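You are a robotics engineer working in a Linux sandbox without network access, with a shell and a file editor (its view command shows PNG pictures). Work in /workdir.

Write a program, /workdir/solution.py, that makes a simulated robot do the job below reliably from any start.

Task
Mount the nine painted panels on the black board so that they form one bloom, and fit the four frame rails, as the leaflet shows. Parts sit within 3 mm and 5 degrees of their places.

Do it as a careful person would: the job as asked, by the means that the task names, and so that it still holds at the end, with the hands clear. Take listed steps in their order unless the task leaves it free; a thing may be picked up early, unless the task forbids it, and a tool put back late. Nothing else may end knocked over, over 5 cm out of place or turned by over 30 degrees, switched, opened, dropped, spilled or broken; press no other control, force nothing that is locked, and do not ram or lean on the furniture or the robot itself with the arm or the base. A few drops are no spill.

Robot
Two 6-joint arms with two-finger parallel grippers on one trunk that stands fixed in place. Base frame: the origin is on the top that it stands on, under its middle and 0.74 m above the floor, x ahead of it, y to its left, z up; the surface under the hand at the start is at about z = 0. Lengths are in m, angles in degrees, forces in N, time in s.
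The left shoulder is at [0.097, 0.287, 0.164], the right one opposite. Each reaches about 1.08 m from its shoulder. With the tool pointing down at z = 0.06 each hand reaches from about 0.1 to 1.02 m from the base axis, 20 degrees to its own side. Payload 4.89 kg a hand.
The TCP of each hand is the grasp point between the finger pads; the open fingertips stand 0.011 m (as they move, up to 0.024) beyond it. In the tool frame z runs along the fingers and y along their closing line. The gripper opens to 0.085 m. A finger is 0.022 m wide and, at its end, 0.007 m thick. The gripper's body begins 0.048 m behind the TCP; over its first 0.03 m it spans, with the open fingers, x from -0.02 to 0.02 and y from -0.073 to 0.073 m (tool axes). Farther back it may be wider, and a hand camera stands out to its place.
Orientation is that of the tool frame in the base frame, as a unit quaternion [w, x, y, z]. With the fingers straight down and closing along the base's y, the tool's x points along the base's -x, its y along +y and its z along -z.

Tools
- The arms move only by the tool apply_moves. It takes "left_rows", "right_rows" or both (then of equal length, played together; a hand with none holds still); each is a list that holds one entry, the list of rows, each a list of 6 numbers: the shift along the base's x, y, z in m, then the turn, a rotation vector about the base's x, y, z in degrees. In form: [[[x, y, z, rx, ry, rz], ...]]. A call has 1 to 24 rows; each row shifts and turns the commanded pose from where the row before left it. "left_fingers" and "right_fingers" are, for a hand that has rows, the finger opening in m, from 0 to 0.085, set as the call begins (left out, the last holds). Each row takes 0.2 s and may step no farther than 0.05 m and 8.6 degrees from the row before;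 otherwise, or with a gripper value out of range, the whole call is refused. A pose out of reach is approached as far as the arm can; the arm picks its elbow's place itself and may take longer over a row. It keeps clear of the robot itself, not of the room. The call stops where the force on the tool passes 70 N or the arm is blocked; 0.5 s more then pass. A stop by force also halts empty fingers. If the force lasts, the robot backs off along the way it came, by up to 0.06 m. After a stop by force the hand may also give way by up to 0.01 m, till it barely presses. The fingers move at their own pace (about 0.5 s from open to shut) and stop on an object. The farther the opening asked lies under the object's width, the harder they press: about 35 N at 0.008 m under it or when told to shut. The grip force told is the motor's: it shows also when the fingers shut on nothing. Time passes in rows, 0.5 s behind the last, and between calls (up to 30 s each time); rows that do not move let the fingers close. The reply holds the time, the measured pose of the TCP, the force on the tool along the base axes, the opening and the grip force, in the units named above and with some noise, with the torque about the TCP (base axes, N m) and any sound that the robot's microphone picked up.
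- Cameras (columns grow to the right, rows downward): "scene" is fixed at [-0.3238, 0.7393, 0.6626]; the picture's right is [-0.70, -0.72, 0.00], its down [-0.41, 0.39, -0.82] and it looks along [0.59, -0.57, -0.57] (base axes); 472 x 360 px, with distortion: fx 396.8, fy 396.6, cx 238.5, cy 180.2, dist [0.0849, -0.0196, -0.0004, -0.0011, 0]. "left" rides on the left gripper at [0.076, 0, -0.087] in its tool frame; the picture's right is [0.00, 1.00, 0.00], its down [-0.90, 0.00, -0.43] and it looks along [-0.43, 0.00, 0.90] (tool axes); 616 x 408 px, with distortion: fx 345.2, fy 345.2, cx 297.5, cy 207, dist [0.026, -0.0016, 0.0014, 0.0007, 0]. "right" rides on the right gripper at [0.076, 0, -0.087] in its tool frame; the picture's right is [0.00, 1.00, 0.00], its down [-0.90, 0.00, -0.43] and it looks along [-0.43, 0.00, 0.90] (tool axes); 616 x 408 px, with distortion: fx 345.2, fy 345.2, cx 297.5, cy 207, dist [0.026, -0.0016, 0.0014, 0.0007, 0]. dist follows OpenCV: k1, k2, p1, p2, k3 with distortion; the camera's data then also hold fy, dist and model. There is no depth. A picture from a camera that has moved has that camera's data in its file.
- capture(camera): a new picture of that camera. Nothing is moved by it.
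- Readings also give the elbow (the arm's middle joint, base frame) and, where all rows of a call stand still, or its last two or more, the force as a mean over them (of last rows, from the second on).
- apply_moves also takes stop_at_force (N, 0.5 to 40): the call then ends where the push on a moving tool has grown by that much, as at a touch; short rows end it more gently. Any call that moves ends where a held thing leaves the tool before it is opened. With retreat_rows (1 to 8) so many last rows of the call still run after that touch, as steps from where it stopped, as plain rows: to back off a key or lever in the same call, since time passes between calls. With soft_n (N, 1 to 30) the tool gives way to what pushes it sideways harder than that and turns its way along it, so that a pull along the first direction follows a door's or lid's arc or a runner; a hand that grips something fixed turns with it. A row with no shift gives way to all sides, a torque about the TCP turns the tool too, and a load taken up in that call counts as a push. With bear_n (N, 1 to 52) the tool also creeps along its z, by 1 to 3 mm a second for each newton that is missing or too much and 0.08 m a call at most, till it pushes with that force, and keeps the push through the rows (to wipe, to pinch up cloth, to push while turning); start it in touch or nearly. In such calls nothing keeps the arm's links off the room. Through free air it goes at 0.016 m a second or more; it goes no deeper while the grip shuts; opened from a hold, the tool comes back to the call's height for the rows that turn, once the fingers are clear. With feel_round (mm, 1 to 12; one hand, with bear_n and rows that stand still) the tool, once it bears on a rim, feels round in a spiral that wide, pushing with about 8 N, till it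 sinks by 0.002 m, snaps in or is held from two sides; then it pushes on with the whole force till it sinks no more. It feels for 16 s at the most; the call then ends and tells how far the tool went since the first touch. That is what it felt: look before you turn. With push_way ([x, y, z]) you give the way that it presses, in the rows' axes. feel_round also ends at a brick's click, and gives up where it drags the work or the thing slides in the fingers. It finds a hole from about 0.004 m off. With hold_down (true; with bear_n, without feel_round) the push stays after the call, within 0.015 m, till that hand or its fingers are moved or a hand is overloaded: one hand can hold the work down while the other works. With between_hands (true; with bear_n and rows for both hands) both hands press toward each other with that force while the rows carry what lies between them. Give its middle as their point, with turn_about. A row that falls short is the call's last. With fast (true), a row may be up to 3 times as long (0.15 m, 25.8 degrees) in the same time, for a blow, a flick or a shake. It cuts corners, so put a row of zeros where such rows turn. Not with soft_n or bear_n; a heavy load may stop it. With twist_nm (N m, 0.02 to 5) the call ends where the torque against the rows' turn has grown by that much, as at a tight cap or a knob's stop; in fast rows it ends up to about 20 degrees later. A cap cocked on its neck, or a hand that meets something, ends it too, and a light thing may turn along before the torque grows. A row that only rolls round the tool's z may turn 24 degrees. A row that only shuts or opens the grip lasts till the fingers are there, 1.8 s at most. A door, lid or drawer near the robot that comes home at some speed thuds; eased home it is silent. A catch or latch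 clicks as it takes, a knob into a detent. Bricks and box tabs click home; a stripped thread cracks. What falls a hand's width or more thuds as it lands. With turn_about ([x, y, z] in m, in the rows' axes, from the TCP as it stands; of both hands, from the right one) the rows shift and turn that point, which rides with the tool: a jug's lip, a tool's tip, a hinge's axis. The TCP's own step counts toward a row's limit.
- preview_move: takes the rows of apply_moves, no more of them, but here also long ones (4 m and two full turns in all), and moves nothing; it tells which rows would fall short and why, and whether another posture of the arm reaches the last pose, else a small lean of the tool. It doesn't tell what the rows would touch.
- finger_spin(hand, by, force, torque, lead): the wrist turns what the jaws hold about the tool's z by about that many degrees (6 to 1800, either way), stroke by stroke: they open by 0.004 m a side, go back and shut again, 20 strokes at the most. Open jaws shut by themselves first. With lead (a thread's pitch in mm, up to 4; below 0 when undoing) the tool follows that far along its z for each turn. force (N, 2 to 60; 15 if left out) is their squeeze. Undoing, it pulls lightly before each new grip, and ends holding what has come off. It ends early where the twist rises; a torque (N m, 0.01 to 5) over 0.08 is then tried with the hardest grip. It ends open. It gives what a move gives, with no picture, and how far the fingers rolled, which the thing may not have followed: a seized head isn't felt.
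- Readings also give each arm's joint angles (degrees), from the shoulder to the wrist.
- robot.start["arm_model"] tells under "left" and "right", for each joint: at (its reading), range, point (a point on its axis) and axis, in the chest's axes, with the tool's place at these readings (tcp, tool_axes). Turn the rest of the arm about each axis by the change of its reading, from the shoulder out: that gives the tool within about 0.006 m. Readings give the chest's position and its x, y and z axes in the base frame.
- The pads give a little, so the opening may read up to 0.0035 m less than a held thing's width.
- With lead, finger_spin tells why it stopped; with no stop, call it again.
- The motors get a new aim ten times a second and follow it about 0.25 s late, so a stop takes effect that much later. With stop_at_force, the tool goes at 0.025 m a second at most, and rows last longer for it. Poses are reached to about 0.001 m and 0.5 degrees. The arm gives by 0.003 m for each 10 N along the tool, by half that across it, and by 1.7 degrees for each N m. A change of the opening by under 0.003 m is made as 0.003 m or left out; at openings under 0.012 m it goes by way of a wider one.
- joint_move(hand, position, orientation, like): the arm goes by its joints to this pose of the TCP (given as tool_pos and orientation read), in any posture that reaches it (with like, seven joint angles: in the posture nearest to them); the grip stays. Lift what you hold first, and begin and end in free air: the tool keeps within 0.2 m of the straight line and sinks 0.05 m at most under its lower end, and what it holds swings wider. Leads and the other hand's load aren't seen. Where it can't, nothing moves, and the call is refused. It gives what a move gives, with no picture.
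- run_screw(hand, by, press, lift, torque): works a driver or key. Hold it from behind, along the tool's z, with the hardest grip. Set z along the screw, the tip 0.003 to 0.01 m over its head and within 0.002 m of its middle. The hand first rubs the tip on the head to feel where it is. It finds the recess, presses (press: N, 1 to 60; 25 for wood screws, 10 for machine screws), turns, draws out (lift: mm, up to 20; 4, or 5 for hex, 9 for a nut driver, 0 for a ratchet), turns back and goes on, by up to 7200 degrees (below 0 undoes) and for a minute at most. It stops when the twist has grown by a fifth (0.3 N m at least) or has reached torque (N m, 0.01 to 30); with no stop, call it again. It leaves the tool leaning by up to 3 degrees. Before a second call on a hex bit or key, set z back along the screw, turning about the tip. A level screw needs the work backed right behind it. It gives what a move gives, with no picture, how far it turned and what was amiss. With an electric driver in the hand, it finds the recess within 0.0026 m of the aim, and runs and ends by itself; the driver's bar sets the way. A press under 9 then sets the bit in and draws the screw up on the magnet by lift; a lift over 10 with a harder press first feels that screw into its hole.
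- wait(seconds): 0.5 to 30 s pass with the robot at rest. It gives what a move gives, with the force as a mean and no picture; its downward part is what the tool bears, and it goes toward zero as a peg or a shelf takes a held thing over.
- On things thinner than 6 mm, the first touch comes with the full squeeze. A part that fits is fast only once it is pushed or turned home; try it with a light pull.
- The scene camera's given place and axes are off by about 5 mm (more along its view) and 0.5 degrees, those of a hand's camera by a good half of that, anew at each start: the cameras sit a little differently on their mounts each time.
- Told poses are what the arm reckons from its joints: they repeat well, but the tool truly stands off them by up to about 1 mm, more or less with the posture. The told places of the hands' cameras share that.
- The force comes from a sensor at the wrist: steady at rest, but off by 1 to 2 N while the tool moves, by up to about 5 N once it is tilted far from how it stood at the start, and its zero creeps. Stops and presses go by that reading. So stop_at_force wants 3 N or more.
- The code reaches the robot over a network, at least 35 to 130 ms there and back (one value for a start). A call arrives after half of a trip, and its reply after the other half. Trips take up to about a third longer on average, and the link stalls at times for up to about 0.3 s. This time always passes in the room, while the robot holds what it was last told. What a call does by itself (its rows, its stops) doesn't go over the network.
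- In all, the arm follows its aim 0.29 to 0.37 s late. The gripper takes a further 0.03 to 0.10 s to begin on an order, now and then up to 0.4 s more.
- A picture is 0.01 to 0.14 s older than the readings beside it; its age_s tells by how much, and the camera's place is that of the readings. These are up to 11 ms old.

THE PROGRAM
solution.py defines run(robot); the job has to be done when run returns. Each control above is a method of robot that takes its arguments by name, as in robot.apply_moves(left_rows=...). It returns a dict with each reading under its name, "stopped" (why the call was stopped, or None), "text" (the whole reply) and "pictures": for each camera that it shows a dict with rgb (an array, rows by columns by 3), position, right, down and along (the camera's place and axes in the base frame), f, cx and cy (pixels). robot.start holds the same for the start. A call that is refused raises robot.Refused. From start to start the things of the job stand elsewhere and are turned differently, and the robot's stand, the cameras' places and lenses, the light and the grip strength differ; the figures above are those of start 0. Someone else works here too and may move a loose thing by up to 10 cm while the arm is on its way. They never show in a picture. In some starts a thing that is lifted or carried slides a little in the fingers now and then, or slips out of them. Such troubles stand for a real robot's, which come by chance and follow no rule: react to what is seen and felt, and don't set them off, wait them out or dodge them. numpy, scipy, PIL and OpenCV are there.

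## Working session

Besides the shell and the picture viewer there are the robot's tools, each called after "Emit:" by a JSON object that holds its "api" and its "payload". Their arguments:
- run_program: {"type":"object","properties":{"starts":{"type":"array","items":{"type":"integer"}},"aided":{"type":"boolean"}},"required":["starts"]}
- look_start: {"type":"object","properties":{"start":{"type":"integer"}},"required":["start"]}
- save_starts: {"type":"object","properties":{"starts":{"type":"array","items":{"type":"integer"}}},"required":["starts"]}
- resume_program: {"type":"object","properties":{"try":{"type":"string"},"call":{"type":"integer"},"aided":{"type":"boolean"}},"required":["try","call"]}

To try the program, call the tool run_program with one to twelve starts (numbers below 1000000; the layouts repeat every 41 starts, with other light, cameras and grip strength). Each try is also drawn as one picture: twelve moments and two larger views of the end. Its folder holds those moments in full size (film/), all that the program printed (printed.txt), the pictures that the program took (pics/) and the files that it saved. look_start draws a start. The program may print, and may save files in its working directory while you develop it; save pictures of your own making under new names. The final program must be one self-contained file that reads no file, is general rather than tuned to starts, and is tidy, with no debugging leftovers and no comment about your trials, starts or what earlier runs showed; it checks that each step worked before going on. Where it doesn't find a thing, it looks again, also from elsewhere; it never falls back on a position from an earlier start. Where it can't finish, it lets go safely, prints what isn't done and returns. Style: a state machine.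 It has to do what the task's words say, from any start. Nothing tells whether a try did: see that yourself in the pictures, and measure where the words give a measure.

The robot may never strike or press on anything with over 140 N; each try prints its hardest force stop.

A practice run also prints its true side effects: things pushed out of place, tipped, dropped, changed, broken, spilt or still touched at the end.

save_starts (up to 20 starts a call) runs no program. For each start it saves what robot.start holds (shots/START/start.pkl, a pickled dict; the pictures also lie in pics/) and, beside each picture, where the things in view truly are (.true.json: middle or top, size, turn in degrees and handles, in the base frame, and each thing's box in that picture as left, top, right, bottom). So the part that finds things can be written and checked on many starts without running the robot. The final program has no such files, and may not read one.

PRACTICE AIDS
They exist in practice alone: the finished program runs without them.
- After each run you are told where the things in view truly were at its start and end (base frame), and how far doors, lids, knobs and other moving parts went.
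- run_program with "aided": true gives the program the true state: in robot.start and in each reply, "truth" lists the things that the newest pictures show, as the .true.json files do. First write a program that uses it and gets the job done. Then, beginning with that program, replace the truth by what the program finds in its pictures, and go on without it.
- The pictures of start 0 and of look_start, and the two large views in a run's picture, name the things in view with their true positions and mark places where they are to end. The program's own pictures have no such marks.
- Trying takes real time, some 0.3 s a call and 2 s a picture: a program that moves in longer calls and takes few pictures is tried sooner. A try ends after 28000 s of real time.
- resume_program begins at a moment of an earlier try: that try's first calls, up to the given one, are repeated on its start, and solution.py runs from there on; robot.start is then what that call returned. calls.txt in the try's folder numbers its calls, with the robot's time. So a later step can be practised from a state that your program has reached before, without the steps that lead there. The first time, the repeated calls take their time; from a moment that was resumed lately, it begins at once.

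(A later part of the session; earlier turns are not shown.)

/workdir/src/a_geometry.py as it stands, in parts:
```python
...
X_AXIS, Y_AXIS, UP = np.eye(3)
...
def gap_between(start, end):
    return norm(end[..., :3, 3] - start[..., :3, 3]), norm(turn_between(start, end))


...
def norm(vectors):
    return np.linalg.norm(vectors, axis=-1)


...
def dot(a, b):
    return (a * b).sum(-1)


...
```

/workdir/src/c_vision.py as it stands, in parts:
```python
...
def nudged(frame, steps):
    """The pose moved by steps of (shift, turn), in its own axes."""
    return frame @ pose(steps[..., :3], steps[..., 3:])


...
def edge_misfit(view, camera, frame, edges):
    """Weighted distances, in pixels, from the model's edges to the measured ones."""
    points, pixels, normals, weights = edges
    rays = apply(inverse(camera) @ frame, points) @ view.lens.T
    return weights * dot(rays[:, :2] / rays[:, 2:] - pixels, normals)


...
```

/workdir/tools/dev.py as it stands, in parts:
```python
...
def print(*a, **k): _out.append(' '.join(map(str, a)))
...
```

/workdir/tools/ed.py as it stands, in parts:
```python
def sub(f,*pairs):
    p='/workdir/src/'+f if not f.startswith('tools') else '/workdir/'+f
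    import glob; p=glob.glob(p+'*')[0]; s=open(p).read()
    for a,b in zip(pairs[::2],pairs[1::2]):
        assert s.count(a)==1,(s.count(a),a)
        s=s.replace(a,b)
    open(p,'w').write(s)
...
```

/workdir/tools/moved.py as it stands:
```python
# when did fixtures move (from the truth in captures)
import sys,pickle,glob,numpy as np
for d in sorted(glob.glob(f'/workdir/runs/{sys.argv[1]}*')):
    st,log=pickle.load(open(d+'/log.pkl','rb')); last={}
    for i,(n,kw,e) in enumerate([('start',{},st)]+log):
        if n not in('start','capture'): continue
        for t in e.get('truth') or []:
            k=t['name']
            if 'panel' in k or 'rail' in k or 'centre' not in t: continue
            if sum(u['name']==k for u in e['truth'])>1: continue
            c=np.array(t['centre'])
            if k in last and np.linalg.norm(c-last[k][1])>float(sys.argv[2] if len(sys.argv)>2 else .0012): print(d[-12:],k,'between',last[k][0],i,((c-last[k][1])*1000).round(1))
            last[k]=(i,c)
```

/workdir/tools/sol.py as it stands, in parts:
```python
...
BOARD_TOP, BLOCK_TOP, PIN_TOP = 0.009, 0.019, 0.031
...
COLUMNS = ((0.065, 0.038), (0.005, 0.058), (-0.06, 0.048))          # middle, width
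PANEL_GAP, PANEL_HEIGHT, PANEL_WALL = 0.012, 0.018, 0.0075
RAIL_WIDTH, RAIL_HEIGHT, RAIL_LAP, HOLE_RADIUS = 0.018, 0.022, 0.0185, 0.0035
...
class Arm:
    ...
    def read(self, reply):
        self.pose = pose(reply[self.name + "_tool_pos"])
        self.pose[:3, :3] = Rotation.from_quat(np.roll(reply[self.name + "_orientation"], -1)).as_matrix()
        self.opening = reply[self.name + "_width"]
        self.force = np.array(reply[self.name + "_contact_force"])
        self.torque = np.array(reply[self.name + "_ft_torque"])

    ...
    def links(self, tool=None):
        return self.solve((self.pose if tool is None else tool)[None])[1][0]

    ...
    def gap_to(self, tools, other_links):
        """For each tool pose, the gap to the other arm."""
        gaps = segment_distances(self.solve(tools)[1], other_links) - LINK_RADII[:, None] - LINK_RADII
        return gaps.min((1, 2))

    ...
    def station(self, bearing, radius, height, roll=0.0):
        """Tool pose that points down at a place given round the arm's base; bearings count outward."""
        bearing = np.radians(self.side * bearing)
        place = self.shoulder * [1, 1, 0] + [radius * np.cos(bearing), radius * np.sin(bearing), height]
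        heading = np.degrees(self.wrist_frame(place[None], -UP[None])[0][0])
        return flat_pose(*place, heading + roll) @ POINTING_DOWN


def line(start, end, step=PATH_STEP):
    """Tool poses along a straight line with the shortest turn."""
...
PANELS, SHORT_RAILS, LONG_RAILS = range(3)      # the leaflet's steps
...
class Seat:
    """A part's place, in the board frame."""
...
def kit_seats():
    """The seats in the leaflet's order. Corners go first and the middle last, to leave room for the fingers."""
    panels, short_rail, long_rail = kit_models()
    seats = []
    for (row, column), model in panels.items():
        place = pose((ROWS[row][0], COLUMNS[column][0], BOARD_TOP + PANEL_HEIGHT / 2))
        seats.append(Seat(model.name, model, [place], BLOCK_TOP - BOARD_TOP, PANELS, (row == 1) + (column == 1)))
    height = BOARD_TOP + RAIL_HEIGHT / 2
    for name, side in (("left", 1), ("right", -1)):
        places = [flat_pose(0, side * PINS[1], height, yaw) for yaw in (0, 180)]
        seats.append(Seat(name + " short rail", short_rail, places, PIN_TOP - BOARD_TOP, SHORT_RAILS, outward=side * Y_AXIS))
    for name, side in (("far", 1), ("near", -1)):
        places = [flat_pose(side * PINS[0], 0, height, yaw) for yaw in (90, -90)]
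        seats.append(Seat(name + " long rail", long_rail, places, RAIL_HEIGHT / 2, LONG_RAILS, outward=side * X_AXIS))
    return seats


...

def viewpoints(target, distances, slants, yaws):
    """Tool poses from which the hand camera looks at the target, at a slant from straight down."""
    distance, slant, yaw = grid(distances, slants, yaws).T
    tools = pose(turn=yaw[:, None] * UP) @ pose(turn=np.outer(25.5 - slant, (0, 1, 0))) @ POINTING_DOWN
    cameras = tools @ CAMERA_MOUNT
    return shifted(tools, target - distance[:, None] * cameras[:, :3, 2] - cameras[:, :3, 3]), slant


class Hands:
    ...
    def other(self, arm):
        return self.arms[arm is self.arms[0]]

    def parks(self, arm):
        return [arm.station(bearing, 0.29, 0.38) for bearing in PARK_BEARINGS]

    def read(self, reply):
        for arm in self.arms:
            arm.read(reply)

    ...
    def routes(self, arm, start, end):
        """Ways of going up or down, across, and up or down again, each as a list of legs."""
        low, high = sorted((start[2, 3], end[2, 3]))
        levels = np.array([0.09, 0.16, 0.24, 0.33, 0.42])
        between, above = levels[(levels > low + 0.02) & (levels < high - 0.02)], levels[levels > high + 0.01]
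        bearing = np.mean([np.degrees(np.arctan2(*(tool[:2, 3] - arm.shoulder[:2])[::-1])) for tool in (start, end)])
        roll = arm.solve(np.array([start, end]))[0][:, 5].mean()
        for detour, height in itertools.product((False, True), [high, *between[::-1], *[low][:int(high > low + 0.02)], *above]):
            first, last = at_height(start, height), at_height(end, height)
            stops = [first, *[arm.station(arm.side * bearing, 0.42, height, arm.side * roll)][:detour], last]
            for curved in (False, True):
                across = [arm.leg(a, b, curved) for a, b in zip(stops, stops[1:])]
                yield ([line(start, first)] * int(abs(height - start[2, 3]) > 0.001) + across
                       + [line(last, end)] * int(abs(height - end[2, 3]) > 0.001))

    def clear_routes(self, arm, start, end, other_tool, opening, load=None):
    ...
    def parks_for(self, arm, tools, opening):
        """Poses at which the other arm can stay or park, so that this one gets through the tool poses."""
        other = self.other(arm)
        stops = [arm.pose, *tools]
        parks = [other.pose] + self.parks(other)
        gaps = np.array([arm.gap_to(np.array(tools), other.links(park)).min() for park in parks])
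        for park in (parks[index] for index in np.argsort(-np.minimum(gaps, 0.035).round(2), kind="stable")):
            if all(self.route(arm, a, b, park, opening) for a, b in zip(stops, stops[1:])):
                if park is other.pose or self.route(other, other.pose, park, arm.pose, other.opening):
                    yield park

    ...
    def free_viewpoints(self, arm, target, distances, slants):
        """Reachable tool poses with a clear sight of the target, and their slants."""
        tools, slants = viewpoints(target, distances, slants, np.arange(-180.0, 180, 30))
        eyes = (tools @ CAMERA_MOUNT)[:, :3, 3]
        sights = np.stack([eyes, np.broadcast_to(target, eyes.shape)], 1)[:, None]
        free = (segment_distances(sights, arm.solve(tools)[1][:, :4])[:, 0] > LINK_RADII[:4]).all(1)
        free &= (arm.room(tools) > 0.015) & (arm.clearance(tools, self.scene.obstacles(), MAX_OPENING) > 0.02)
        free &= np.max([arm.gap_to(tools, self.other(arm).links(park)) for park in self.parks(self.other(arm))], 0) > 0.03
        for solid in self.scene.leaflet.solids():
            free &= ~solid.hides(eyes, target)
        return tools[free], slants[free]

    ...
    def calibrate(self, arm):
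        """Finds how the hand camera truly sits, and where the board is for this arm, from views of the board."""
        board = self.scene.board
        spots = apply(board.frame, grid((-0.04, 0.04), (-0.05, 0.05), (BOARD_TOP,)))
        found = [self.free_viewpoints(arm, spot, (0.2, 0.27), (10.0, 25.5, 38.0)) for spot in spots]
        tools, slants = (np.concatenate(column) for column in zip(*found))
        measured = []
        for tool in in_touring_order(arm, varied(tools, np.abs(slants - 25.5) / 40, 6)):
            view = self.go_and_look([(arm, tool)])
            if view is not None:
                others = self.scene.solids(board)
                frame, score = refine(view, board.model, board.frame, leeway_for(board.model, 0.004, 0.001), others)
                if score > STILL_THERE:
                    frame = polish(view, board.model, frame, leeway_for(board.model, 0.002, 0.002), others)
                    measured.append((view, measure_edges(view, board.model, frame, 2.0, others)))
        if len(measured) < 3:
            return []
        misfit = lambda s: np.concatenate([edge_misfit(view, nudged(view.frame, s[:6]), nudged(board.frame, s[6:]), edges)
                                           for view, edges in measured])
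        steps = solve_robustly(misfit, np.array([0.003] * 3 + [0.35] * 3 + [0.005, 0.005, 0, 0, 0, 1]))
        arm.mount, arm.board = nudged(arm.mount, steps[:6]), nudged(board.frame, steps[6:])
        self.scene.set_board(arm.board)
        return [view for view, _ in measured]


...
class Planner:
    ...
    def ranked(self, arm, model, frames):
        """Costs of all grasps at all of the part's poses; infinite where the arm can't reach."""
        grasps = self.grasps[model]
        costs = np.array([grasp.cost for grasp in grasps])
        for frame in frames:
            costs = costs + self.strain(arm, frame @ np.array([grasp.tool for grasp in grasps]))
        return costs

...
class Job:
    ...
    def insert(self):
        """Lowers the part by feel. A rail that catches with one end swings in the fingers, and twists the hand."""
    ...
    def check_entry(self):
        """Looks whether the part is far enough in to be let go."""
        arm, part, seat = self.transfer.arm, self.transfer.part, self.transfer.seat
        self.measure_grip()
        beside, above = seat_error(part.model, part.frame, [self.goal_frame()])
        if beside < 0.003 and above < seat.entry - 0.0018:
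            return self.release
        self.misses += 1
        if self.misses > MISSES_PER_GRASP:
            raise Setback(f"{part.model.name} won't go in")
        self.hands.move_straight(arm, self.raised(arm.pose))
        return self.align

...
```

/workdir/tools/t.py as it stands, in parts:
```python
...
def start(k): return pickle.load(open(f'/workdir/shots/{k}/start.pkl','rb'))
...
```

```bash
cd /workdir && cat src/g_grasps.py; cat tools/tr.sh tools/dev.py
```

```text
# ---------------------------------------------------------------- choosing grasps

HOVER = 0.075                           # how far over a grasp the hand stops to look
# On the way down to a part: the play at each finger, the hand's gap to things and to the leaflet, and the cost.
FINGER_PLAYS = ((0.011, 0.0018, LEAFLET_BERTH, 0), (0.007, 0.0018, LEAFLET_BERTH, 0.6),
                (0.004, 0.0018, LEAFLET_BERTH, 1), (0.002, 0.0003, 0.003, 12))
RELEASE_PLAY = 0.002
EARLY_RELEASES = (0.0, 0.003, 0.0055)   # above the seat, where neighbours leave the fingers no room
TILTS = range(-50, 51, 10)


@dataclass(eq=False)
class Grasp:
    tool: np.ndarray                    # in the part's frame
    width: float
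    cost: float


@dataclass(eq=False)
class Pick:
    opening: float                      # of the fingers on the way down
    way_out: np.ndarray                 # level shift that takes the part from under an overhang
    cost: float


@dataclass(eq=False)
class Transfer:
    """One move of one part: to its seat, or to a spot on the table."""
    arm: Arm
    part: Thing
    grasp: Grasp
    pick: Pick
    goal: np.ndarray                    # in the board frame if there is a seat
    seat: Seat = None
    release: float = 0.0


def grasps_of(model):
    """Grasps from above, tilted about the closing line. They cost more if the camera sees neither end."""
    if model.patterned:
        sides, overlaps, offsets = (0, 90, 180, 270), (0.0145, 0.011), (0, 0.007, -0.007)
    else:
        sides, overlaps, offsets = (0, 180), (0.0145, 0.0095), 0.011 * np.arange(-7, 8)
    grasps = []
    for side, overlap, offset, tilt in itertools.product(sides, overlaps, offsets, TILTS):
        length, width = 2 * model.half[:2][::1 if side % 180 == 0 else -1]
        tool = pose(turn=(0, tilt, 0)) @ POINTING_DOWN
        grip = np.array([offset, 0, model.half[2] - overlap / 3])
        to_tip = (2 * overlap / 3 - 0.011 * abs(tool[0, 2])) / -tool[2, 2]
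        tool = shifted(tool, grip + (to_tip - tip_reach(width)) * tool[:3, 2])
        ends = apply(inverse(tool @ CAMERA_MOUNT), grid((-length / 2, length / 2), (0,), model.half[2:]))
        unseen = np.abs(ends[:, 1] / ends[:, 2]).min() > 0.44
        cost = abs(tilt) / 10 + (overlaps[0] - overlap) / 0.006 + 7 * abs(offset) / length + 4 * unseen
        grasps.append(Grasp(pose(turn=side * UP) @ tool, width, cost))
    return grasps


def way_back(tool):
    """The way back along the fingers, for each metre that it rises."""
    return tool[:3, 2] / tool[2, 2]


def tightness(gaps):
    """A cost for small gaps between the capsules, which stand a little proud of the robot."""
    return np.where(gaps > -0.004, np.maximum(0, 0.012 - gaps) / 0.004, np.inf)


class Planner:
    """Decides which arm takes a part, how, and by way of which spot on the table if one grasp won't do."""

    def __init__(self, hands, scene):
        self.hands, self.scene = hands, scene
        self.grasps = {model: grasps_of(model) for model in dict.fromkeys(seat.model for seat in scene.seats)}
        self.refused = []               # (arm, tool pose) that the robot has turned down
        self.cut_off = []               # (arm, tool pose) with no clear way to it at present
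        self.tried = []                 # (arm, tool pose) planned before: a second try is better made otherwise

    def strain(self, arm, tools):
        """A cost for coming down on each pose: near the arm's limits or the other arm; infinite out of reach."""
        hovers, other = shifted(tools, HOVER * UP), self.hands.other(arm)
        joints = arm.solve(tools)[0]
        room = np.minimum(arm.room(tools), arm.room(hovers))
        costs = np.maximum(0, 45 - joints[:, 2]) / 15 + np.maximum(0, np.abs(joints[:, 5]) - 140) / 20 + tightness(room)
        for penalty, entries in ((np.inf, self.refused + self.cut_off), (2, self.tried)):
            for shunned in (tool for its_arm, tool in entries if its_arm is arm):
                near = np.flatnonzero(norm(tools[:, :3, 3] - shunned[:3, 3]) < 0.02)
                costs[near[dot(tools[near, :3, :3], shunned[:3, :3]).sum(1) > 2.985]] += penalty
        good = np.isfinite(costs)
        if good.any():
            costs[good] += np.min([0.5 * index + tightness(arm.gap_to(hovers[good], other.links(park)) / 3)
                                   for index, park in enumerate(self.hands.parks(other))], 0)
        return costs

    def fits(self, arm, tool, way, openings, obstacles, margin):
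        """Whether the hand can come down this way to a pose and work its fingers there."""
        tools = shifted(np.tile(tool, (7, 1, 1)), np.outer((0, 0.004, 0.009, 0.016, 0.028, 0.045, HOVER), way))
        return all(arm.clearance(tools, obstacles, opening).min() > margin for opening in openings)

    def pick(self, arm, part, grasp):
        """How a part can be taken with this grasp where it lies, or None."""
        tool, solids = part.frame @ grasp.tool, self.scene.surroundings(part)
        for play, margin, berth, cost in FINGER_PLAYS:
            opening = min(grasp.width + 2 * play, MAX_OPENING)
            obstacles = solids + self.scene.round_leaflet(berth)
            if self.fits(arm, tool, way_back(tool), (opening, grasp.width), obstacles, margin):
                way_out = self.way_out(arm, part, grasp, obstacles, margin)
                return None if way_out is None else Pick(opening, way_out, cost + norm(way_out) / 0.02)
        return None

    def way_out(self, arm, part, grasp, obstacles, margin):
        """The shortest level shift after which the part can be lifted, or None."""
        tool, overhangs = part.frame @ grasp.tool, self.scene.clock.solids()[:1] + self.scene.bases
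        column = np.vstack([part.points() + rise * UP for rise in np.arange(0.005, HOVER, 0.007)])
        load = apply(inverse(grasp.tool), part.model.edge_points)
        for length in (0, 0.006, 0.012, 0.018, 0.025, 0.035, 0.05, 0.07, 0.1):
            for shift in circle(length, 0, 24 if length else 1):
                if any(solid.distance(column + shift).min() < 0.003 for solid in overhangs):
                    continue
                if not self.fits(arm, shifted(tool, shift), UP, (grasp.width,), obstacles, margin):
                    continue
                start, end = shifted(tool, 0.002 * UP), shifted(tool, shift + 0.002 * UP)
                tools = np.concatenate([line(start, end, 0.004), line(end, shifted(end, 0.03 * UP), 0.005)])
                if not length or (arm.clearance(tools, obstacles, grasp.width, load).min() > 0.0015
                                  and np.isfinite(tightness(arm.room(tools))).all()):
                    return shift
        return None

    def release_at(self, arm, part, grasp, frame):
        """How far above its seat the part has to be let go, or None if the hand has no room there."""
        obstacles = self.scene.obstacles(part)
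        for release in EARLY_RELEASES:
            tool = shifted(frame @ grasp.tool, release * UP)
            if self.fits(arm, tool, UP, (grasp.width + 2 * RELEASE_PLAY, grasp.width), obstacles, 0.0003):
                return release
        return None

    def ranked(self, arm, model, frames):
        """Costs of all grasps at all of the part's poses; infinite where the arm can't reach."""
        grasps = self.grasps[model]
        costs = np.array([grasp.cost for grasp in grasps])
        for frame in frames:
            costs = costs + self.strain(arm, frame @ np.array([grasp.tool for grasp in grasps]))
        return costs

    def direct(self, part, seat):
        """The cheapest transfer of a part to a seat in one grasp, with its cost."""
        options = []
        for arm, place in itertools.product(self.hands.arms, seat.places):
            if arm.board is not None:
                frame = self.scene.board.frame @ place
                effort = sum(norm(f[:2, 3] - arm.shoulder[:2]) for f in (frame, part.frame))
                costs = self.ranked(arm, part.model, (part.frame, frame)) + effort + gap_between(part.frame, frame)[1] / 300
                options += [(cost, arm, place, grasp) for cost, grasp in zip(costs, self.grasps[part.model])]
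        best = None, np.inf
        for cost, arm, place, grasp in sorted(options, key=lambda option: option[0]):
            if cost >= best[1]:
                break
            release = self.release_at(arm, part, grasp, self.scene.board.frame @ place)
            pick = None if release is None else self.pick(arm, part, grasp)
            if pick is not None:
                cost += release / 0.011 + pick.cost
                if cost < best[1]:
                    best = Transfer(arm, part, grasp, pick, place, seat, release), cost
        return best

    def spots(self, part, near):
        """Poses on the table, round the board, with room for a part and the fingers; nearest first."""
        middle = self.scene.board.frame[:3, 3]
        places = grid(np.arange(0.14, 0.52, 0.03), middle[1] + np.arange(-0.36, 0.48, 0.03), (part.model.half[2],))
        places = places[np.argsort(norm(places - near))]
        yaws = np.arange(0, part.model.turn_range, 30.0)
        outline = part.model.edge_points[::3]
        solids = [solid for solid in self.scene.obstacles(part) if solid is not TABLE]
        for place in places:
            frames = flat_pose(*place, yaws)
            points = apply(frames, np.vstack([outline, outline + 0.025 * UP]))
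            gaps = np.min([solid.distance(points).min(1) for solid in solids], 0)
            yield from frames[gaps > 0.03]

    def spot_for(self, arm, part, grasp):
        """A free spot, near the hand, on which it can set down the part that it holds; or None."""
        frames = np.array(list(itertools.islice(self.spots(part, arm.pose[:3, 3]), 600))).reshape(-1, 4, 4)
        if len(frames):
            shift, turn = gap_between(arm.pose, frames @ grasp.tool)
            costs = self.strain(arm, frames @ grasp.tool) + shift / 0.1 + turn / 60
            for index in np.argsort(costs)[:min(30, np.isfinite(costs).sum())]:
                if self.release_at(arm, part, grasp, frames[index]) == 0:
                    return frames[index]
        return None

    def press_for(self, model, frame):
        """The arm, and the tool pose at which its shut fingertips touch the top of a part; or None."""
        tools = pose(turn=np.outer(np.repeat(range(0, 360, 45), 5), UP)) @ np.tile(
            pose(turn=np.outer(range(0, 41, 10), (0, 1, 0))), (8, 1, 1)) @ POINTING_DOWN
        leans = np.sqrt(np.maximum(0, 1 - tools[:, 2, 2] ** 2))
        tips = frame[:3, 3] + (model.half[2] + 0.011 * leans)[:, None] * UP
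        tools = shifted(tools, tips - tip_reach(0) * tools[:, :3, 2])
        costs = np.array([self.strain(arm, tools) + 6 * leans + gap_between(arm.pose, tools)[1] / 90
                          + norm(tips - arm.pose[:3, 3]) / 0.2 + (np.inf if arm.board is None else 0)
                          for arm in self.hands.arms])
        side, index = np.unravel_index(costs.argmin(), costs.shape)
        return (self.hands.arms[side], tools[index]) if np.isfinite(costs.min()) else None

    def by_way_of_table(self, part, seat=None, near=None, shunned=None):
        """A transfer to a free spot from which the part can go to its seat, with the cost of both moves."""
        grasps = self.grasps[part.model]
        picks = {}
        for arm in self.hands.arms:
            costs = self.ranked(arm, part.model, [part.frame])
            for index in np.argsort(costs)[:np.isfinite(costs).sum()]:
                pick = self.pick(arm, part, grasps[index])
                if pick is not None:
                    picks[arm, index] = costs[index] + pick.cost, pick
                if sum(key[0] is arm for key in picks) >= 24:
                    break
        best = None, np.inf
        if not picks:
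            return best
        onward = self.onward_grasps(part, seat)
        near = (part.frame[:3, 3] + self.scene.board.frame[:3, 3]) / 2 if near is None else near
        for count, frame in enumerate(self.spots(part, near)):
            if best[0] is not None and count > 150:
                break
            if shunned is not None and norm(frame[:3, 3] - shunned) < 0.06:
                continue
            there = self.cheapest(frame, grasps, {key: cost for key, (cost, _) in picks.items()})
            cost = there[1] + self.cheapest(frame, grasps, onward)[1] + norm(frame[:3, 3] - near) / 0.15
            if cost < best[1] and self.release_at(there[0][0], part, grasps[there[0][1]], frame) == 0:
                arm, index = there[0]
                best = Transfer(arm, part, grasps[index], picks[arm, index][1], frame), cost
        return best

    def onward_grasps(self, part, seat):
        """Costs, by arm and grasp, of the grasps that would do at the seat."""
        grasps, result = self.grasps[part.model], {}
        for arm, place in itertools.product(self.hands.arms, seat.places):
            if arm.board is not None:
                frame = self.scene.board.frame @ place
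                costs = self.ranked(arm, part.model, [frame])
                order = np.argsort(costs)[:np.isfinite(costs).sum()]
                usable = (index for index in order if self.release_at(arm, part, grasps[index], frame) is not None)
                for index in itertools.islice(usable, 12):
                    result[arm, index] = min(costs[index], result.get((arm, index), np.inf))
        return result

    def cheapest(self, frame, grasps, costs):
        """Of the (arm, grasp index) keys, the cheapest that reaches a part at this pose, with its cost."""
        best = None, np.inf
        for arm in self.hands.arms:
            keys = [key for key in costs if key[0] is arm]
            if keys:
                tools = frame @ np.array([grasps[index].tool for _, index in keys])
                totals = [costs[key] for key in keys] + self.strain(arm, tools)
                if totals.min() < best[1]:
                    best = keys[totals.argmin()], totals.min()
        return best

    def stops(self, transfer):
        """The tool poses at which the part is taken and set down, and those at which the hand hovers before."""
        goal = transfer.goal if transfer.seat is None else self.scene.board.frame @ transfer.goal
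        tools = np.array([transfer.part.frame, goal]) @ transfer.grasp.tool
        return tools, shifted(tools, HOVER * np.array([way_back(tools[0]), UP]))

    def plan(self, part, seat):
        """The best next transfer to which there is a clear way, or None."""
        self.cut_off = []
        for _ in range(12):
            transfer = self.best_transfer(part, seat)
            if transfer is None:
                break
            tools, hovers = self.stops(transfer)
            if self.hands.has_way(transfer.arm, hovers, transfer.pick.opening):
                self.tried.append((transfer.arm, tools[0]))
                return transfer
            gets_to_part = self.hands.has_way(transfer.arm, hovers[:1], transfer.pick.opening)
            self.cut_off.append((transfer.arm, tools[int(gets_to_part)]))
        return None

    def best_transfer(self, part, seat):
        """The next transfer that brings a part towards its seat, be it of a neighbour that is in the way."""
        transfer, cost = self.direct(part, seat)
        if cost > 7:
            relay, relay_cost = self.by_way_of_table(part, seat)
            if relay_cost + 4 < cost:
                transfer = relay
        if transfer is not None:
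            return transfer
        gap = lambda other: min(solid.distance(other.points()).min() for solid in part.solids())
        seat_gap = lambda other: norm(other.points() - (self.scene.board.frame @ seat.places[0])[:3, 3]).min() - 0.04
        neighbours = [other for other in self.scene.loose() if other is not part and not other.missing]
        for other in sorted(neighbours, key=lambda other: min(gap(other), seat_gap(other))):
            if min(gap(other), seat_gap(other)) < 0.04:
                its_seat = next(each for each in self.scene.seats if each.model is other.model and each.part is None)
                transfer, _ = self.by_way_of_table(other, its_seat, other.frame[:3, 3], other.frame[:3, 3])
                if transfer is not None:
                    return transfer
        return None
#!/bin/bash
# compact trace: tools/tr.sh run [from] [to]
awk -v a=${2:-0} -v b=${3:-99999} '{n=$1+0; if ($0 ~ /^ *[0-9]+ +[0-9]+s/) cur=n; if (cur>=a && cur<=b) print}' runs/$1*/trace.txt | sed -e 's/  */ /g' -e 's/\[ /[/g' -e 's/ \]/]/g' -e 's/ cpu 0\.[0-9]//' | grep -v 'choose>plan' | cut -c1-${W:-170}


# ================= dev wrapper
import pickle, time as _time, traceback, functools
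np.set_printoptions(precision=3, suppress=True, linewidth=170)
def mm(v): return np.round(np.asarray(v) * 1000, 1)
import builtins as _b
_out = []
def print(*a, **k): _out.append(' '.join(map(str, a)))
class Rec:
    def __init__(s, robot):
        s._r = robot; s.Refused = robot.Refused; s.start = robot.start; s.log = []; s.n = 0; s.truth = None; s.t = 0
    def __getattr__(s, name):
        def call(**kw):
            s.n += 1
            r = getattr(s._r, name)(**kw)
            e = {k: v for k, v in r.items() if k != 'pictures'}
            if r.get('pictures'):
                e['pictures'] = {c: {k: (cv2.imencode('.png', np.asarray(v))[1] if k == 'rgb' else v) for k, v in p.items()} for c, p in r['pictures'].items()}
            if name == 'capture': s.truth = r.get('truth')
            s.t = r.get('time', s.t)
            s.log.append((name, kw, e))
            if name == 'preview_move' and 'every row is in reach' not in r['text']: print('   PREVIEW', s.n, r['text'][:260])
            if r.get('stopped') and 'changed by as much' not in r['stopped'] and 'it sank' not in r['stopped']: print('   STOP', s.n, r['stopped'][:160])
            return r
        return call
def _true(job, part, frame):
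    if not job.robot.truth: return ''
    kind = 'painted panel' if part.model.patterned else part.model.name.replace(' rail', ' frame rail')
    ts = [t for t in job.robot.truth if t['name'] == kind and (not part.model.patterned or np.allclose(t['size'][1::-1], 2 * part.model.half[:2], atol=6e-4))]
    if not ts: return 'notruth'
    t = min(ts, key=lambda t: norm(t['centre'] - frame[:3, 3])); R = part.model.turn_range
    return f"err {((frame[:3,3]-t['centre'])*1000).round(1)} {(yaw_of(frame)-t['yaw']-(90 if part.model.patterned else 0)+R/2)%R-R/2:.1f} tilt {tilt_of(frame):.1f}/{t['tilt']}"
def _trace(name):
    f = getattr(Job, name)
    @functools.wraps(f)
    def g(s):
        n0, c0 = s.robot.n, _time.process_time(); g0 = s.grip
        nxt = f(s); T = s.transfer; info = ''
        if name in ('find_board', 'calibrate', 'survey', 'seek'):
            info = 'missing ' + ','.join(t.model.name for t in [s.scene.board, s.scene.leaflet, s.scene.clock] + s.scene.parts if t.missing)
        if name == 'find_board' and s.robot.truth and not s.scene.leaflet.missing: info += ' leaflet ' + str([mm(s.scene.leaflet.frame[:2,3] - t['centre'][:2]) for t in s.robot.truth if t['name'] == 'framing leaflet'])
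        if name == 'calibrate': info += ''.join(f"\n      {a.name} {(inverse(CAMERA_MOUNT)@a.mount)[:3,3]*1000} {turn_between(np.eye(4),inverse(CAMERA_MOUNT)@a.mount)} " + ('none' if a.board is None else f"{a.board[:3,3]*1000} {turn_between(np.eye(4),a.board)}") for a in s.hands.arms)
        if name == 'choose' and s.seat: info = f"{s.seat.name} try {s.seat.tries}"
        if name == 'plan': info = f"{T.arm.name} {T.part.model.name} at {T.part.frame[:3,3]} w {T.grasp.width:.3f} tilt {np.degrees(np.arccos(-T.grasp.tool[2,2])):.0f} cost {T.grasp.cost:.1f} open {T.pick.opening:.3f} out {norm(T.pick.way_out):.3f} rel {T.release} {'SEAT' if T.seat else 'RELAY '+str(T.goal[:3,3])}"
        if name == 'approach': info = _true(s, T.part, T.part.frame)
        if name == 'verify': info = s.seat.name + ' ' + _true(s, s.part, s.part.frame) + ' ' + getattr(s, 'dbg', '')
        if name in ('insert', 'work_in'): info = f'dz {mm(T.arm.pose[2,3]-s.aim[2,3])} calls {s.robot.n-n0} F {T.arm.force}'
        if name == 'grasp': info = f"w {T.arm.opening:.4f} F {T.arm.force}"
        if name in ('align', 'check_entry') and g0 is not None:
            info = (f"B {mm(s.scene.board.frame[:2,3]-T.arm.board[:2,3])} {yaw_of(s.scene.board.frame)-yaw_of(T.arm.board):.2f} " if name == 'align' and T.arm.board is not None else '') + f"slid {mm(s.grip[:3,3]-g0[:3,3])} {turn_between(g0,s.grip).round(1)} rel {T.release} " + (getattr(s, 'dbg', '') + ' ' + _true(s, T.part, s._held) if name == 'check_entry' else _true(s, T.part, s._held))
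        s.dbg = ''
        if name not in ('lift', 'carry', 'release', 'rise') or nxt == s.recover: print(f"{n0:4d} {s.robot.t:5.0f}s cpu{_time.process_time()-c0:4.1f} {name}>{nxt and nxt.__name__} {info}")
        return nxt
    setattr(Job, name, g)
for _n in [n for n, f in vars(Job).items() if callable(f) and f.__code__.co_argcount == 1 and n not in ('run', 'goal_frame', 'holds', 'load', 'check_hold', 'held_grasp', 'measure_grip', 'stands_high')]: _trace(_n)
_se = seat_error
def seat_error(part, frame, seats):
    r = _se(part, frame, seats); d = inverse(_job.scene.board.frame); _job.dbg = f"| off {mm((d@frame)[:3,3]-(d@seats[0])[:3,3])} {turn_between(seats[0],frame).round(1)} max {r[0]*1000:.1f} {r[1]*1000:.1f}"
    return r
_fh = find_in_hand
def find_in_hand(view, *a):
    r = _fh(view, *a); _job._held = view.tool @ r[0]
    return r
def run(robot):
    global _job
    rec = Rec(robot); _job = Job(rec)
    try: _job.run()
    except Exception: print(traceback.format_exc()); _b.print(traceback.format_exc()[-600:])
    open('trace.txt', 'w').write('\n'.join(_out) + '\n')
    _b.print(rec.n, 'calls', rec.t, 's; misses', sum('check_entry>align' in l for l in _out), 'presses', sum('press>' in l for l in _out), '|', ' / '.join(l[:90] for l in _out if not l.startswith(' ') and not l[:1].isdigit())[:700])
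    st = dict(robot.start)
    pickle.dump((st, rec.log), open('log.pkl', 'wb'))
```

```bash
cd /workdir && for s in 1 8 17 29 32 33; do echo "== $s"; tools/tr.sh 021_start$s/ 2>/dev/null | head -0; grep -E "^[a-z_]+:|doesn't sit|check_entry>align|work_in>|STOP|PREVIEW|press>|RELAY" runs/021_start$s/trace.txt | sed -e 's/  */ /g' | cut -c1-170; tail -2 runs/021_start$s/trace.txt; done; python3 tools/moved.py 021; python3 tools/clear.py 021
```

```text
== 1
 89 170s cpu 2.2 plan>approach left panel 9 at [0.152 0.539 0.009] w 0.033 tilt 30 cost 3.0 open 0.055 out 0.000 rel 0.0 RELAY [0.2 0.64 0.009]
 350 544s cpu 0.0 work_in>check_entry dz -1.4 calls 3 F [ 0.9 -1.3 0.5]
 380 596s cpu 0.0 work_in>check_entry dz -1.7 calls 3 F [-0.5 -0.7 0.7]
 410 647s cpu 0.0 work_in>check_entry dz -0.2 calls 3 F [2.1 0.6 1. ]
 443 716s cpu 0.0 work_in>check_entry dz -1.2 calls 3 F [ 1.8 -0.4 1. ]
 446 719s cpu 0.6 check_entry>align slid [-0.2 0.7 -1.1] [-0.2 -0.4 -0.5] rel 0.003 | off [-0.4 3.6 -0.4] [ 0.2 -0.5 -0.2] max 3.8 0.2 err [-0.2 1. -0.4] -0.2 tilt 0.6/0
 454 745s cpu 0.0 work_in>check_entry dz -1.7 calls 3 F [ 0. -0.8 0.6]
 457 748s cpu 0.6 check_entry>align slid [-0.5 -0.4 -1.5] [ 0.1 -0.4 0.4] rel 0.003 | off [ 1.3 2.4 -0.1] [ 0.4 0. -0.2] max 3.0 0.7 err [-0.5 1.2 -0.1] -0.1 tilt 0.4/0
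 465 768s cpu 0.0 work_in>check_entry dz -1.2 calls 3 F [1.8 0.2 1. ]
 482   792s cpu 0.0 finish>None 
All panels and rails are seated.
== 8
 378 547s cpu 0.0 work_in>check_entry dz -1.4 calls 3 F [ 0. -0.9 1.4]
 381 550s cpu 0.6 check_entry>align slid [ 0.3 -0.4 -0.2] [ 0. -0.3 -0.3] rel 0.0 | off [-0.4 2.3 -0.7] [-0.1 0.5 -0.7] max 3.0 -0.4 err [ 0.4 0.4 -0.7] 0.3 tilt 0.5/0
 389 592s cpu 0.0 work_in>check_entry dz -2.2 calls 3 F [9.8 5.1 7.6]
 438   669s cpu 0.0 finish>None 
All panels and rails are seated.
== 17
 STOP 281 stopped in row 3 (left hand): the held thing left the tool; the commanded pose is now the measured one
align: the left arm did not get through: stopped in row 3 (left hand): the held thing left the tool; the commanded pose is now the measured one
 317 440s cpu 2.1 plan>approach left panel 5 at [0.169 0.592 0.009] w 0.058 tilt 20 cost 2.0 open 0.080 out 0.000 rel 0.0 RELAY [0.26 0.61 0.009]
 381 555s cpu 0.0 work_in>check_entry dz -3.3 calls 3 F [ 1.2 -2.4 0.9]
 384 558s cpu 0.5 check_entry>align slid [ 0.4 0.8 -2.2] [0. 0. 0.6] rel 0.0 | off [ 2.2 0.6 -1.1] [-0.6 -0. 0.8] max 3.2 -1.0 err [ 1.5 -0.3 -1.1] -0.4 tilt 0.6/1
 392 588s cpu 0.0 work_in>check_entry dz -2.7 calls 3 F [-8.7 -2.5 8.5]
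 458 713s cpu 0.0 work_in>check_entry dz -1.2 calls 3 F [1.3 1.5 2.1]
 492 777s cpu 0.0 work_in>check_entry dz -2.1 calls 3 F [ 2.2 -0.6 0.5]
 509   796s cpu 0.0 finish>None 
All panels and rails are seated.
== 29
 PREVIEW 74 left hand would fall short: row 16, 17, 18, 19, 20, 21, 22 (row 16: the arm can't take that pose from this posture; short by 0.045 m and 12.0 degrees; no clea
 PREVIEW 75 left hand would fall short: row 16, 17, 18, 19, 20, 21, 22 (row 16: the arm can't take that pose from this posture; short by 0.024 m and 13.0 degrees; no clea
 PREVIEW 76 left hand would fall short: row 17, 18, 19, 20, 21, 22, 23, 24 (row 17: the arm can't take that pose from this posture; short by 0.045 m and 12.0 degrees; no 
 PREVIEW 77 left hand would fall short: row 17, 18, 19, 20, 21, 22, 23, 24 (row 17: the arm can't take that pose from this posture; short by 0.024 m and 13.0 degrees; no 
 133 218s cpu 0.0 work_in>check_entry dz -1.7 calls 1 F [0.4 0.5 0.7]
 216 319s cpu 3.2 plan>approach left panel 8 at [0.187 0.442 0.009] w 0.058 tilt 40 cost 5.5 open 0.080 out 0.012 rel 0.0 RELAY [0.32 0.309 0.009]
 465   663s cpu 0.0 finish>None 
All panels and rails are seated.
== 32
 205 316s cpu 0.0 work_in>check_entry dz -1.1 calls 1 F [-0.5 -0.4 0.7]
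 336 531s cpu 0.0 work_in>check_entry dz -2.6 calls 3 F [-0.7 -1.9 0.6]
 371 598s cpu 0.0 work_in>check_entry dz -1.7 calls 3 F [ 0. -1. 1.]
 407 664s cpu 0.0 work_in>check_entry dz -1.2 calls 3 F [ 0.3 -0.6 1. ]
 478   749s cpu 0.0 finish>None 
All panels and rails are seated.
== 33
 143 244s cpu 0.0 work_in>check_entry dz 2.0 calls 1 F [-1.4 3.8 -0.8]
 STOP 264 stopped in row 7 (left hand): the held thing left the tool; the commanded pose is now the measured one
carry: the left arm did not get through: stopped in row 7 (left hand): the held thing left the tool; the commanded pose is now the measured one
grasp: the fingers did not close on panel 2
 STOP 355 stopped in row 5 (left hand): the held thing left the tool; the commanded pose is now the measured one
lift: the left arm did not get through: stopped in row 5 (left hand): the held thing left the tool; the commanded pose is now the measured one
 STOP 378 stopped in row 3 (left hand): the held thing left the tool; the commanded pose is now the measured one
work_in: short rail has left the fingers
 405 646s cpu 0.0 work_in>check_entry dz -5.6 calls 3 F [ 0.8 -3.3 5.6]
 440 715s cpu 0.0 work_in>check_entry dz -3.4 calls 3 F [-1.7 -0.5 0.4]
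 443 718s cpu 0.7 check_entry>align slid [ 0.9 -0.3 -3.2] [-0.2 0.2 -0.4] rel 0.0 | off [ 1. 1.8 -0.1] [-0.2 1.8 -0.5] max 3.0 0.7 err [-0.2 -0.4 -0.1] -0.2 tilt 1.8/1
 455 745s cpu 0.0 work_in>check_entry dz -3.2 calls 3 F [-0.5 0.7 -0.6]
 487 819s cpu 0.0 work_in>check_entry dz -2.5 calls 3 F [1. 0.4 0.2]
 505   843s cpu 0.0 finish>None 
All panels and rails are seated.
s/021_start1 back board between 347 355 [-1.  1.  0.]
s/021_start1 back board between 377 385 [2. 1. 0.]
s/021_start1 back board between 385 393 [-1. -2.  0.]
s/021_start1 back board between 407 415 [-1.  1.  0.]
s/021_start1 back board between 440 448 [0. 2. 0.]
s/021_start1 back board between 451 459 [2. 0. 0.]
s/021_start1 back board between 462 470 [-2. -1.  0.]
/021_start17 back board between 455 463 [-2. -1.  0.]
/021_start17 back board between 463 474 [2. 0. 0.]
/021_start17 back board between 489 497 [-1.  1.  0.]
/021_start32 back board between 333 341 [-1.  2.  0.]
/021_start32 back board between 376 385 [-1. -2.  0.]
/021_start33 back board between 402 410 [0. 2. 0.]
/021_start33 back board between 410 419 [ 0. -2.  0.]
/021_start33 back board between 484 492 [-2.  1.  0.]
s/021_start8 back board between 375 383 [0. 2. 0.]
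s/021_start8 back board between 386 394 [-1. -1.  0.]
s/021_start1 framing leaflet [(16, 90, 'ball[-0.007  0.034  0.015]'), (21, 91, 'ball[-0.007  0.023  0.019]'), (25, 92, 'ball[-0.007  0.023  0.019]'), (30, 89, 'ball[-0.007  0.034  0.015]')]
s/021_start1 clock leaflet [(137, 484, 'ball[-0.007 -0.012  0.021]'), (138, 483, 'ball[-0.007 -0.024  0.019]'), (139, 485, 'ball[-0.007 -0.012  0.021]'), (140, 450, 'link4')]
/021_start17 framing leaflet [(16, 90, 'ball[-0.007  0.034  0.015]'), (21, 91, 'ball[-0.007  0.023  0.019]'), (25, 92, 'ball[-0.007  0.023  0.019]'), (30, 89, 'ball[-0.007  0.034  0.015]')]
/021_start17 clock leaflet [(137, 484, 'ball[-0.007 -0.012  0.021]'), (138, 483, 'ball[-0.007 -0.024  0.019]'), (139, 485, 'ball[-0.007 -0.012  0.021]'), (140, 450, 'link4')]
/021_start29 framing leaflet [(25, 173, 'ball[ 0.004 -0.045  0.006]'), (30, 174, 'ball[ 0.004 -0.034  0.012]'), (32, 175, 'ball[ 0.004 -0.034  0.012]'), (35, 172, 'ball[-0.004 -0.045  0.006]')]
/021_start29 clock leaflet [(160, 382, 'ball[ 0.     0.021 -0.021]'), (161, 381, 'ball[ 0.     0.025 -0.022]'), (162, 383, 'ball[ 0.     0.021 -0.021]'), (165, 380, 'ball[0.005 0.02  0.002]')]
/021_start32 framing leaflet [(28, 295, 'ball[ 0.     0.053 -0.05 ]'), (34, 301, 'ball[-0.05  0.   -0.11]'), (34, 302, 'ball[-0.05  0.   -0.11]'), (34, 304, 'ball[-0.05  0.   -0.11]')]
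/021_start33 framing leaflet [(31, 133, 'ball[-0.007 -0.038  0.013]'), (35, 134, 'ball[-0.004 -0.034  0.012]'), (39, 135, 'ball[-0.004 -0.034  0.012]'), (49, 132, 'ball[-0.007 -0.038  0.013]')]
/021_start33 clock leaflet [(136, 396, 'ball[-0.007 -0.024  0.019]'), (141, 397, 'ball[-0.004 -0.019  0.015]'), (143, 398, 'ball[-0.004 -0.019  0.015]'), (151, 395, 'ball[-0.007 -0.024  0.019]')]
s/021_start8 framing leaflet [(26, 211, 'ball[ 0.08   0.    -0.095]'), (27, 212, 'ball[ 0.08   0.    -0.095]'), (29, 215, 'ball[ 0.    -0.046 -0.05 ]'), (32, 213, 'ball[ 0.08   0.    -0.095]')]
s/021_start8 clock leaflet [(57, 414, 'ball[ 0.08   0.    -0.095]'), (58, 413, 'ball[ 0.08   0.    -0.095]'), (58, 415, 'ball[ 0.08   0.    -0.095]'), (59, 416, 'ball[ 0.08   0.    -0.095]')]
```

```bash
cd /workdir && awk 'length > 120 {print FILENAME": "FNR": "length}' src/*.py; python3 -m pyflakes --version 2>&1 | head -1; cat tools/build.py tools/ed.py; python3 - <<'E'
import re,glob,collections
src=''.join(open(f).read() for f in sorted(glob.glob('src/*.py')))
names=collections.Counter(re.findall(r'[A-Za-z_][A-Za-z_0-9]*',src))
import ast
t=ast.parse(src)
defs=set()
for n in ast.walk(t):
    if isinstance(n,(ast.FunctionDef,ast.ClassDef)): defs.add(n.name)
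    if isinstance(n,ast.Name) and isinstance(n.ctx,ast.Store): defs.add(n.id)
    if isinstance(n,ast.Attribute) and isinstance(n.ctx,ast.Store): defs.add(n.attr)
    if isinstance(n,ast.arg): defs.add(n.arg)
    if isinstance(n,ast.alias): defs.add((n.asname or n.name))
print([d for d in defs if names[d]==1])
E
```

```text
src/e_scene.py: 55: 125
src/f_motion.py: 100: 128
src/f_motion.py: 178: 122
src/f_motion.py: 224: 122
src/g_grasps.py: 154: 124
python3.13: No module named pyflakes
import glob,sys,os,base64,textwrap
def source():
    s=''.join(open(f).read() for f in sorted(glob.glob('/workdir/src/*.py')))
    b=base64.b64encode(open('/workdir/v/bloom.webp','rb').read()).decode() if os.path.exists('/workdir/v/bloom.webp') else ''
    return s.replace('@BLOOM@','\n'.join(textwrap.wrap(b,116)))
if __name__=='__main__':
    s=source(); open('/workdir/tools/sol.py','w').write(s)
    if 'dev' in sys.argv: s+=open('/workdir/tools/dev.py').read()
    if 'lib' not in sys.argv: open('/workdir/solution.py','w').write(s)
def sub(f,*pairs):
    p='/workdir/src/'+f if not f.startswith('tools') else '/workdir/'+f
    import glob; p=glob.glob(p+'*')[0]; s=open(p).read()
    for a,b in zip(pairs[::2],pairs[1::2]):
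        assert s.count(a)==1,(s.count(a),a)
        s=s.replace(a,b)
    open(p,'w').write(s)
def block(f,start,end,new):
    """replace from the line starting with start up to (not including) the line starting with end"""
    import glob; p=glob.glob(('/workdir/src/'+f if not f.startswith('tools') else '/workdir/'+f)+'*')[0]; s=open(p).read()
    assert s.count(start)==1,(s.count(start),start); i=s.index(start); j=s.index(end,i+1) if end else len(s)
    open(p,'w').write(s[:i]+new+s[j:])
['PANEL_GAP']
```

```bash
cd /workdir && cat > /tmp/e.py <<'E'
import sys; sys.path.insert(0,'/workdir/tools')
from ed import *
sub('b_', "PANEL_GAP, PANEL_HEIGHT, PANEL_WALL = 0.012, 0.018, 0.0075", "PANEL_HEIGHT, PANEL_WALL = 0.018, 0.0075")
sub('e_', """        seats.append(Seat(name + " short rail", short_rail, places, PIN_TOP - BOARD_TOP, SHORT_RAILS, outward=side * Y_AXIS))
""", """        seats.append(Seat(f"{name} short rail", short_rail, places, RAIL_HEIGHT, SHORT_RAILS, outward=side * Y_AXIS))
""",
"""Seat(name + " long rail", long_rail""", """Seat(f"{name} long rail", long_rail""")
sub('f_', """        between, above = levels[(levels > low + 0.02) & (levels < high - 0.02)], levels[levels > high + 0.01]
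""", """        between, above = levels[(levels > low + 0.02) & (levels < high - 0.02)], levels[levels > high + 0.01]
        heights = [high, *between[::-1], *([low] if high > low + 0.02 else []), *above]
""",
"""itertools.product((False, True), [high, *between[::-1], *[low][:int(high > low + 0.02)], *above]):""", """itertools.product((False, True), heights):""",
"""            stops = [first, *[arm.station(arm.side * bearing, 0.42, height, arm.side * roll)][:detour], last]
""", """            stops = [first, *([arm.station(arm.side * bearing, 0.42, height, arm.side * roll)] if detour else []), last]
""",
"""                yield ([line(start, first)] * int(abs(height - start[2, 3]) > 0.001) + across
                       + [line(last, end)] * int(abs(height - end[2, 3]) > 0.001))
""", """                yield plumb_legs(start, first) + across + plumb_legs(last, end)
""",
"""def viewpoints(target""", """def plumb_legs(start, end):
    return [line(start, end)] if abs(end[2, 3] - start[2, 3]) > 0.001 else []


def viewpoints(target""",
"""        free &= np.max([arm.gap_to(tools, self.other(arm).links(park)) for park in self.parks(self.other(arm))], 0) > 0.03
""", """        other = self.other(arm)
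        free &= np.max([arm.gap_to(tools, other.links(park)) for park in self.parks(other)], 0) > 0.03
""",
"""        misfit = lambda s: np.concatenate([edge_misfit(view, nudged(view.frame, s[:6]), nudged(board.frame, s[6:]), edges)
                                           for view, edges in measured])
""", """
        def misfit(steps):
            frame = nudged(board.frame, steps[6:])
            return np.concatenate([edge_misfit(view, nudged(view.frame, steps[:6]), frame, edges)
                                   for view, edges in measured])

""")
sub('g_', """                costs = self.ranked(arm, part.model, (part.frame, frame)) + effort + gap_between(part.frame, frame)[1] / 300
""", """                effort += gap_between(part.frame, frame)[1] / 300
                costs = self.ranked(arm, part.model, (part.frame, frame)) + effort
""",
"""                near = np.flatnonzero(norm(tools[:, :3, 3] - shunned[:3, 3]) < 0.02)
                costs[near[dot(tools[near, :3, :3], shunned[:3, :3]).sum(1) > 2.985]] += penalty
""", """                near = np.flatnonzero(norm(tools[:, :3, 3] - shunned[:3, 3]) < 0.02)
                if len(near):
                    costs[near[gap_between(tools[near], shunned)[1] < 7]] += penalty
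""")
sub('h_', "if beside < 0.003 and above < seat.entry - 0.0018:", "if beside < 0.004 and above < seat.entry - 0.0018:")
E
python3 /tmp/e.py && awk 'length > 120 {print FILENAME": "FNR": "length}' src/*.py; python3 tools/build.py dev && cat tools/fakeall.sh && time python3 tools/fake.py 1 29 2>&1 | tail -5
```

```text
cd /workdir; export OMP_NUM_THREADS=1; python3 tools/build.py lib
(timeout 550 python3 tools/fake.py $(seq 0 2 40) > v/f0.txt 2>&1 &  sleep 3; timeout 550 python3 tools/fake.py $(seq 1 2 40) > v/f1.txt 2>&1; wait); sort -n v/f0.txt v/f1.txt | cut -c1-260
1 [0.332 0.43 ] 12s rows 1550 calr5 L9t30~ L3 L7t10 L9t10 L1 L4 L6 L8t10 L2 L5 Lst10 Ls Ll Llt30o12 []
29 [0.282 0.13 ] 9s rows 1591 L7 L3 L1t10 L9 L8t40o12~ L8 L6t10 L4 L2 L5t30 Ls Ls Ll Rl []
real	0m22.439s
user	0m22.172s
sys	0m0.416s
```

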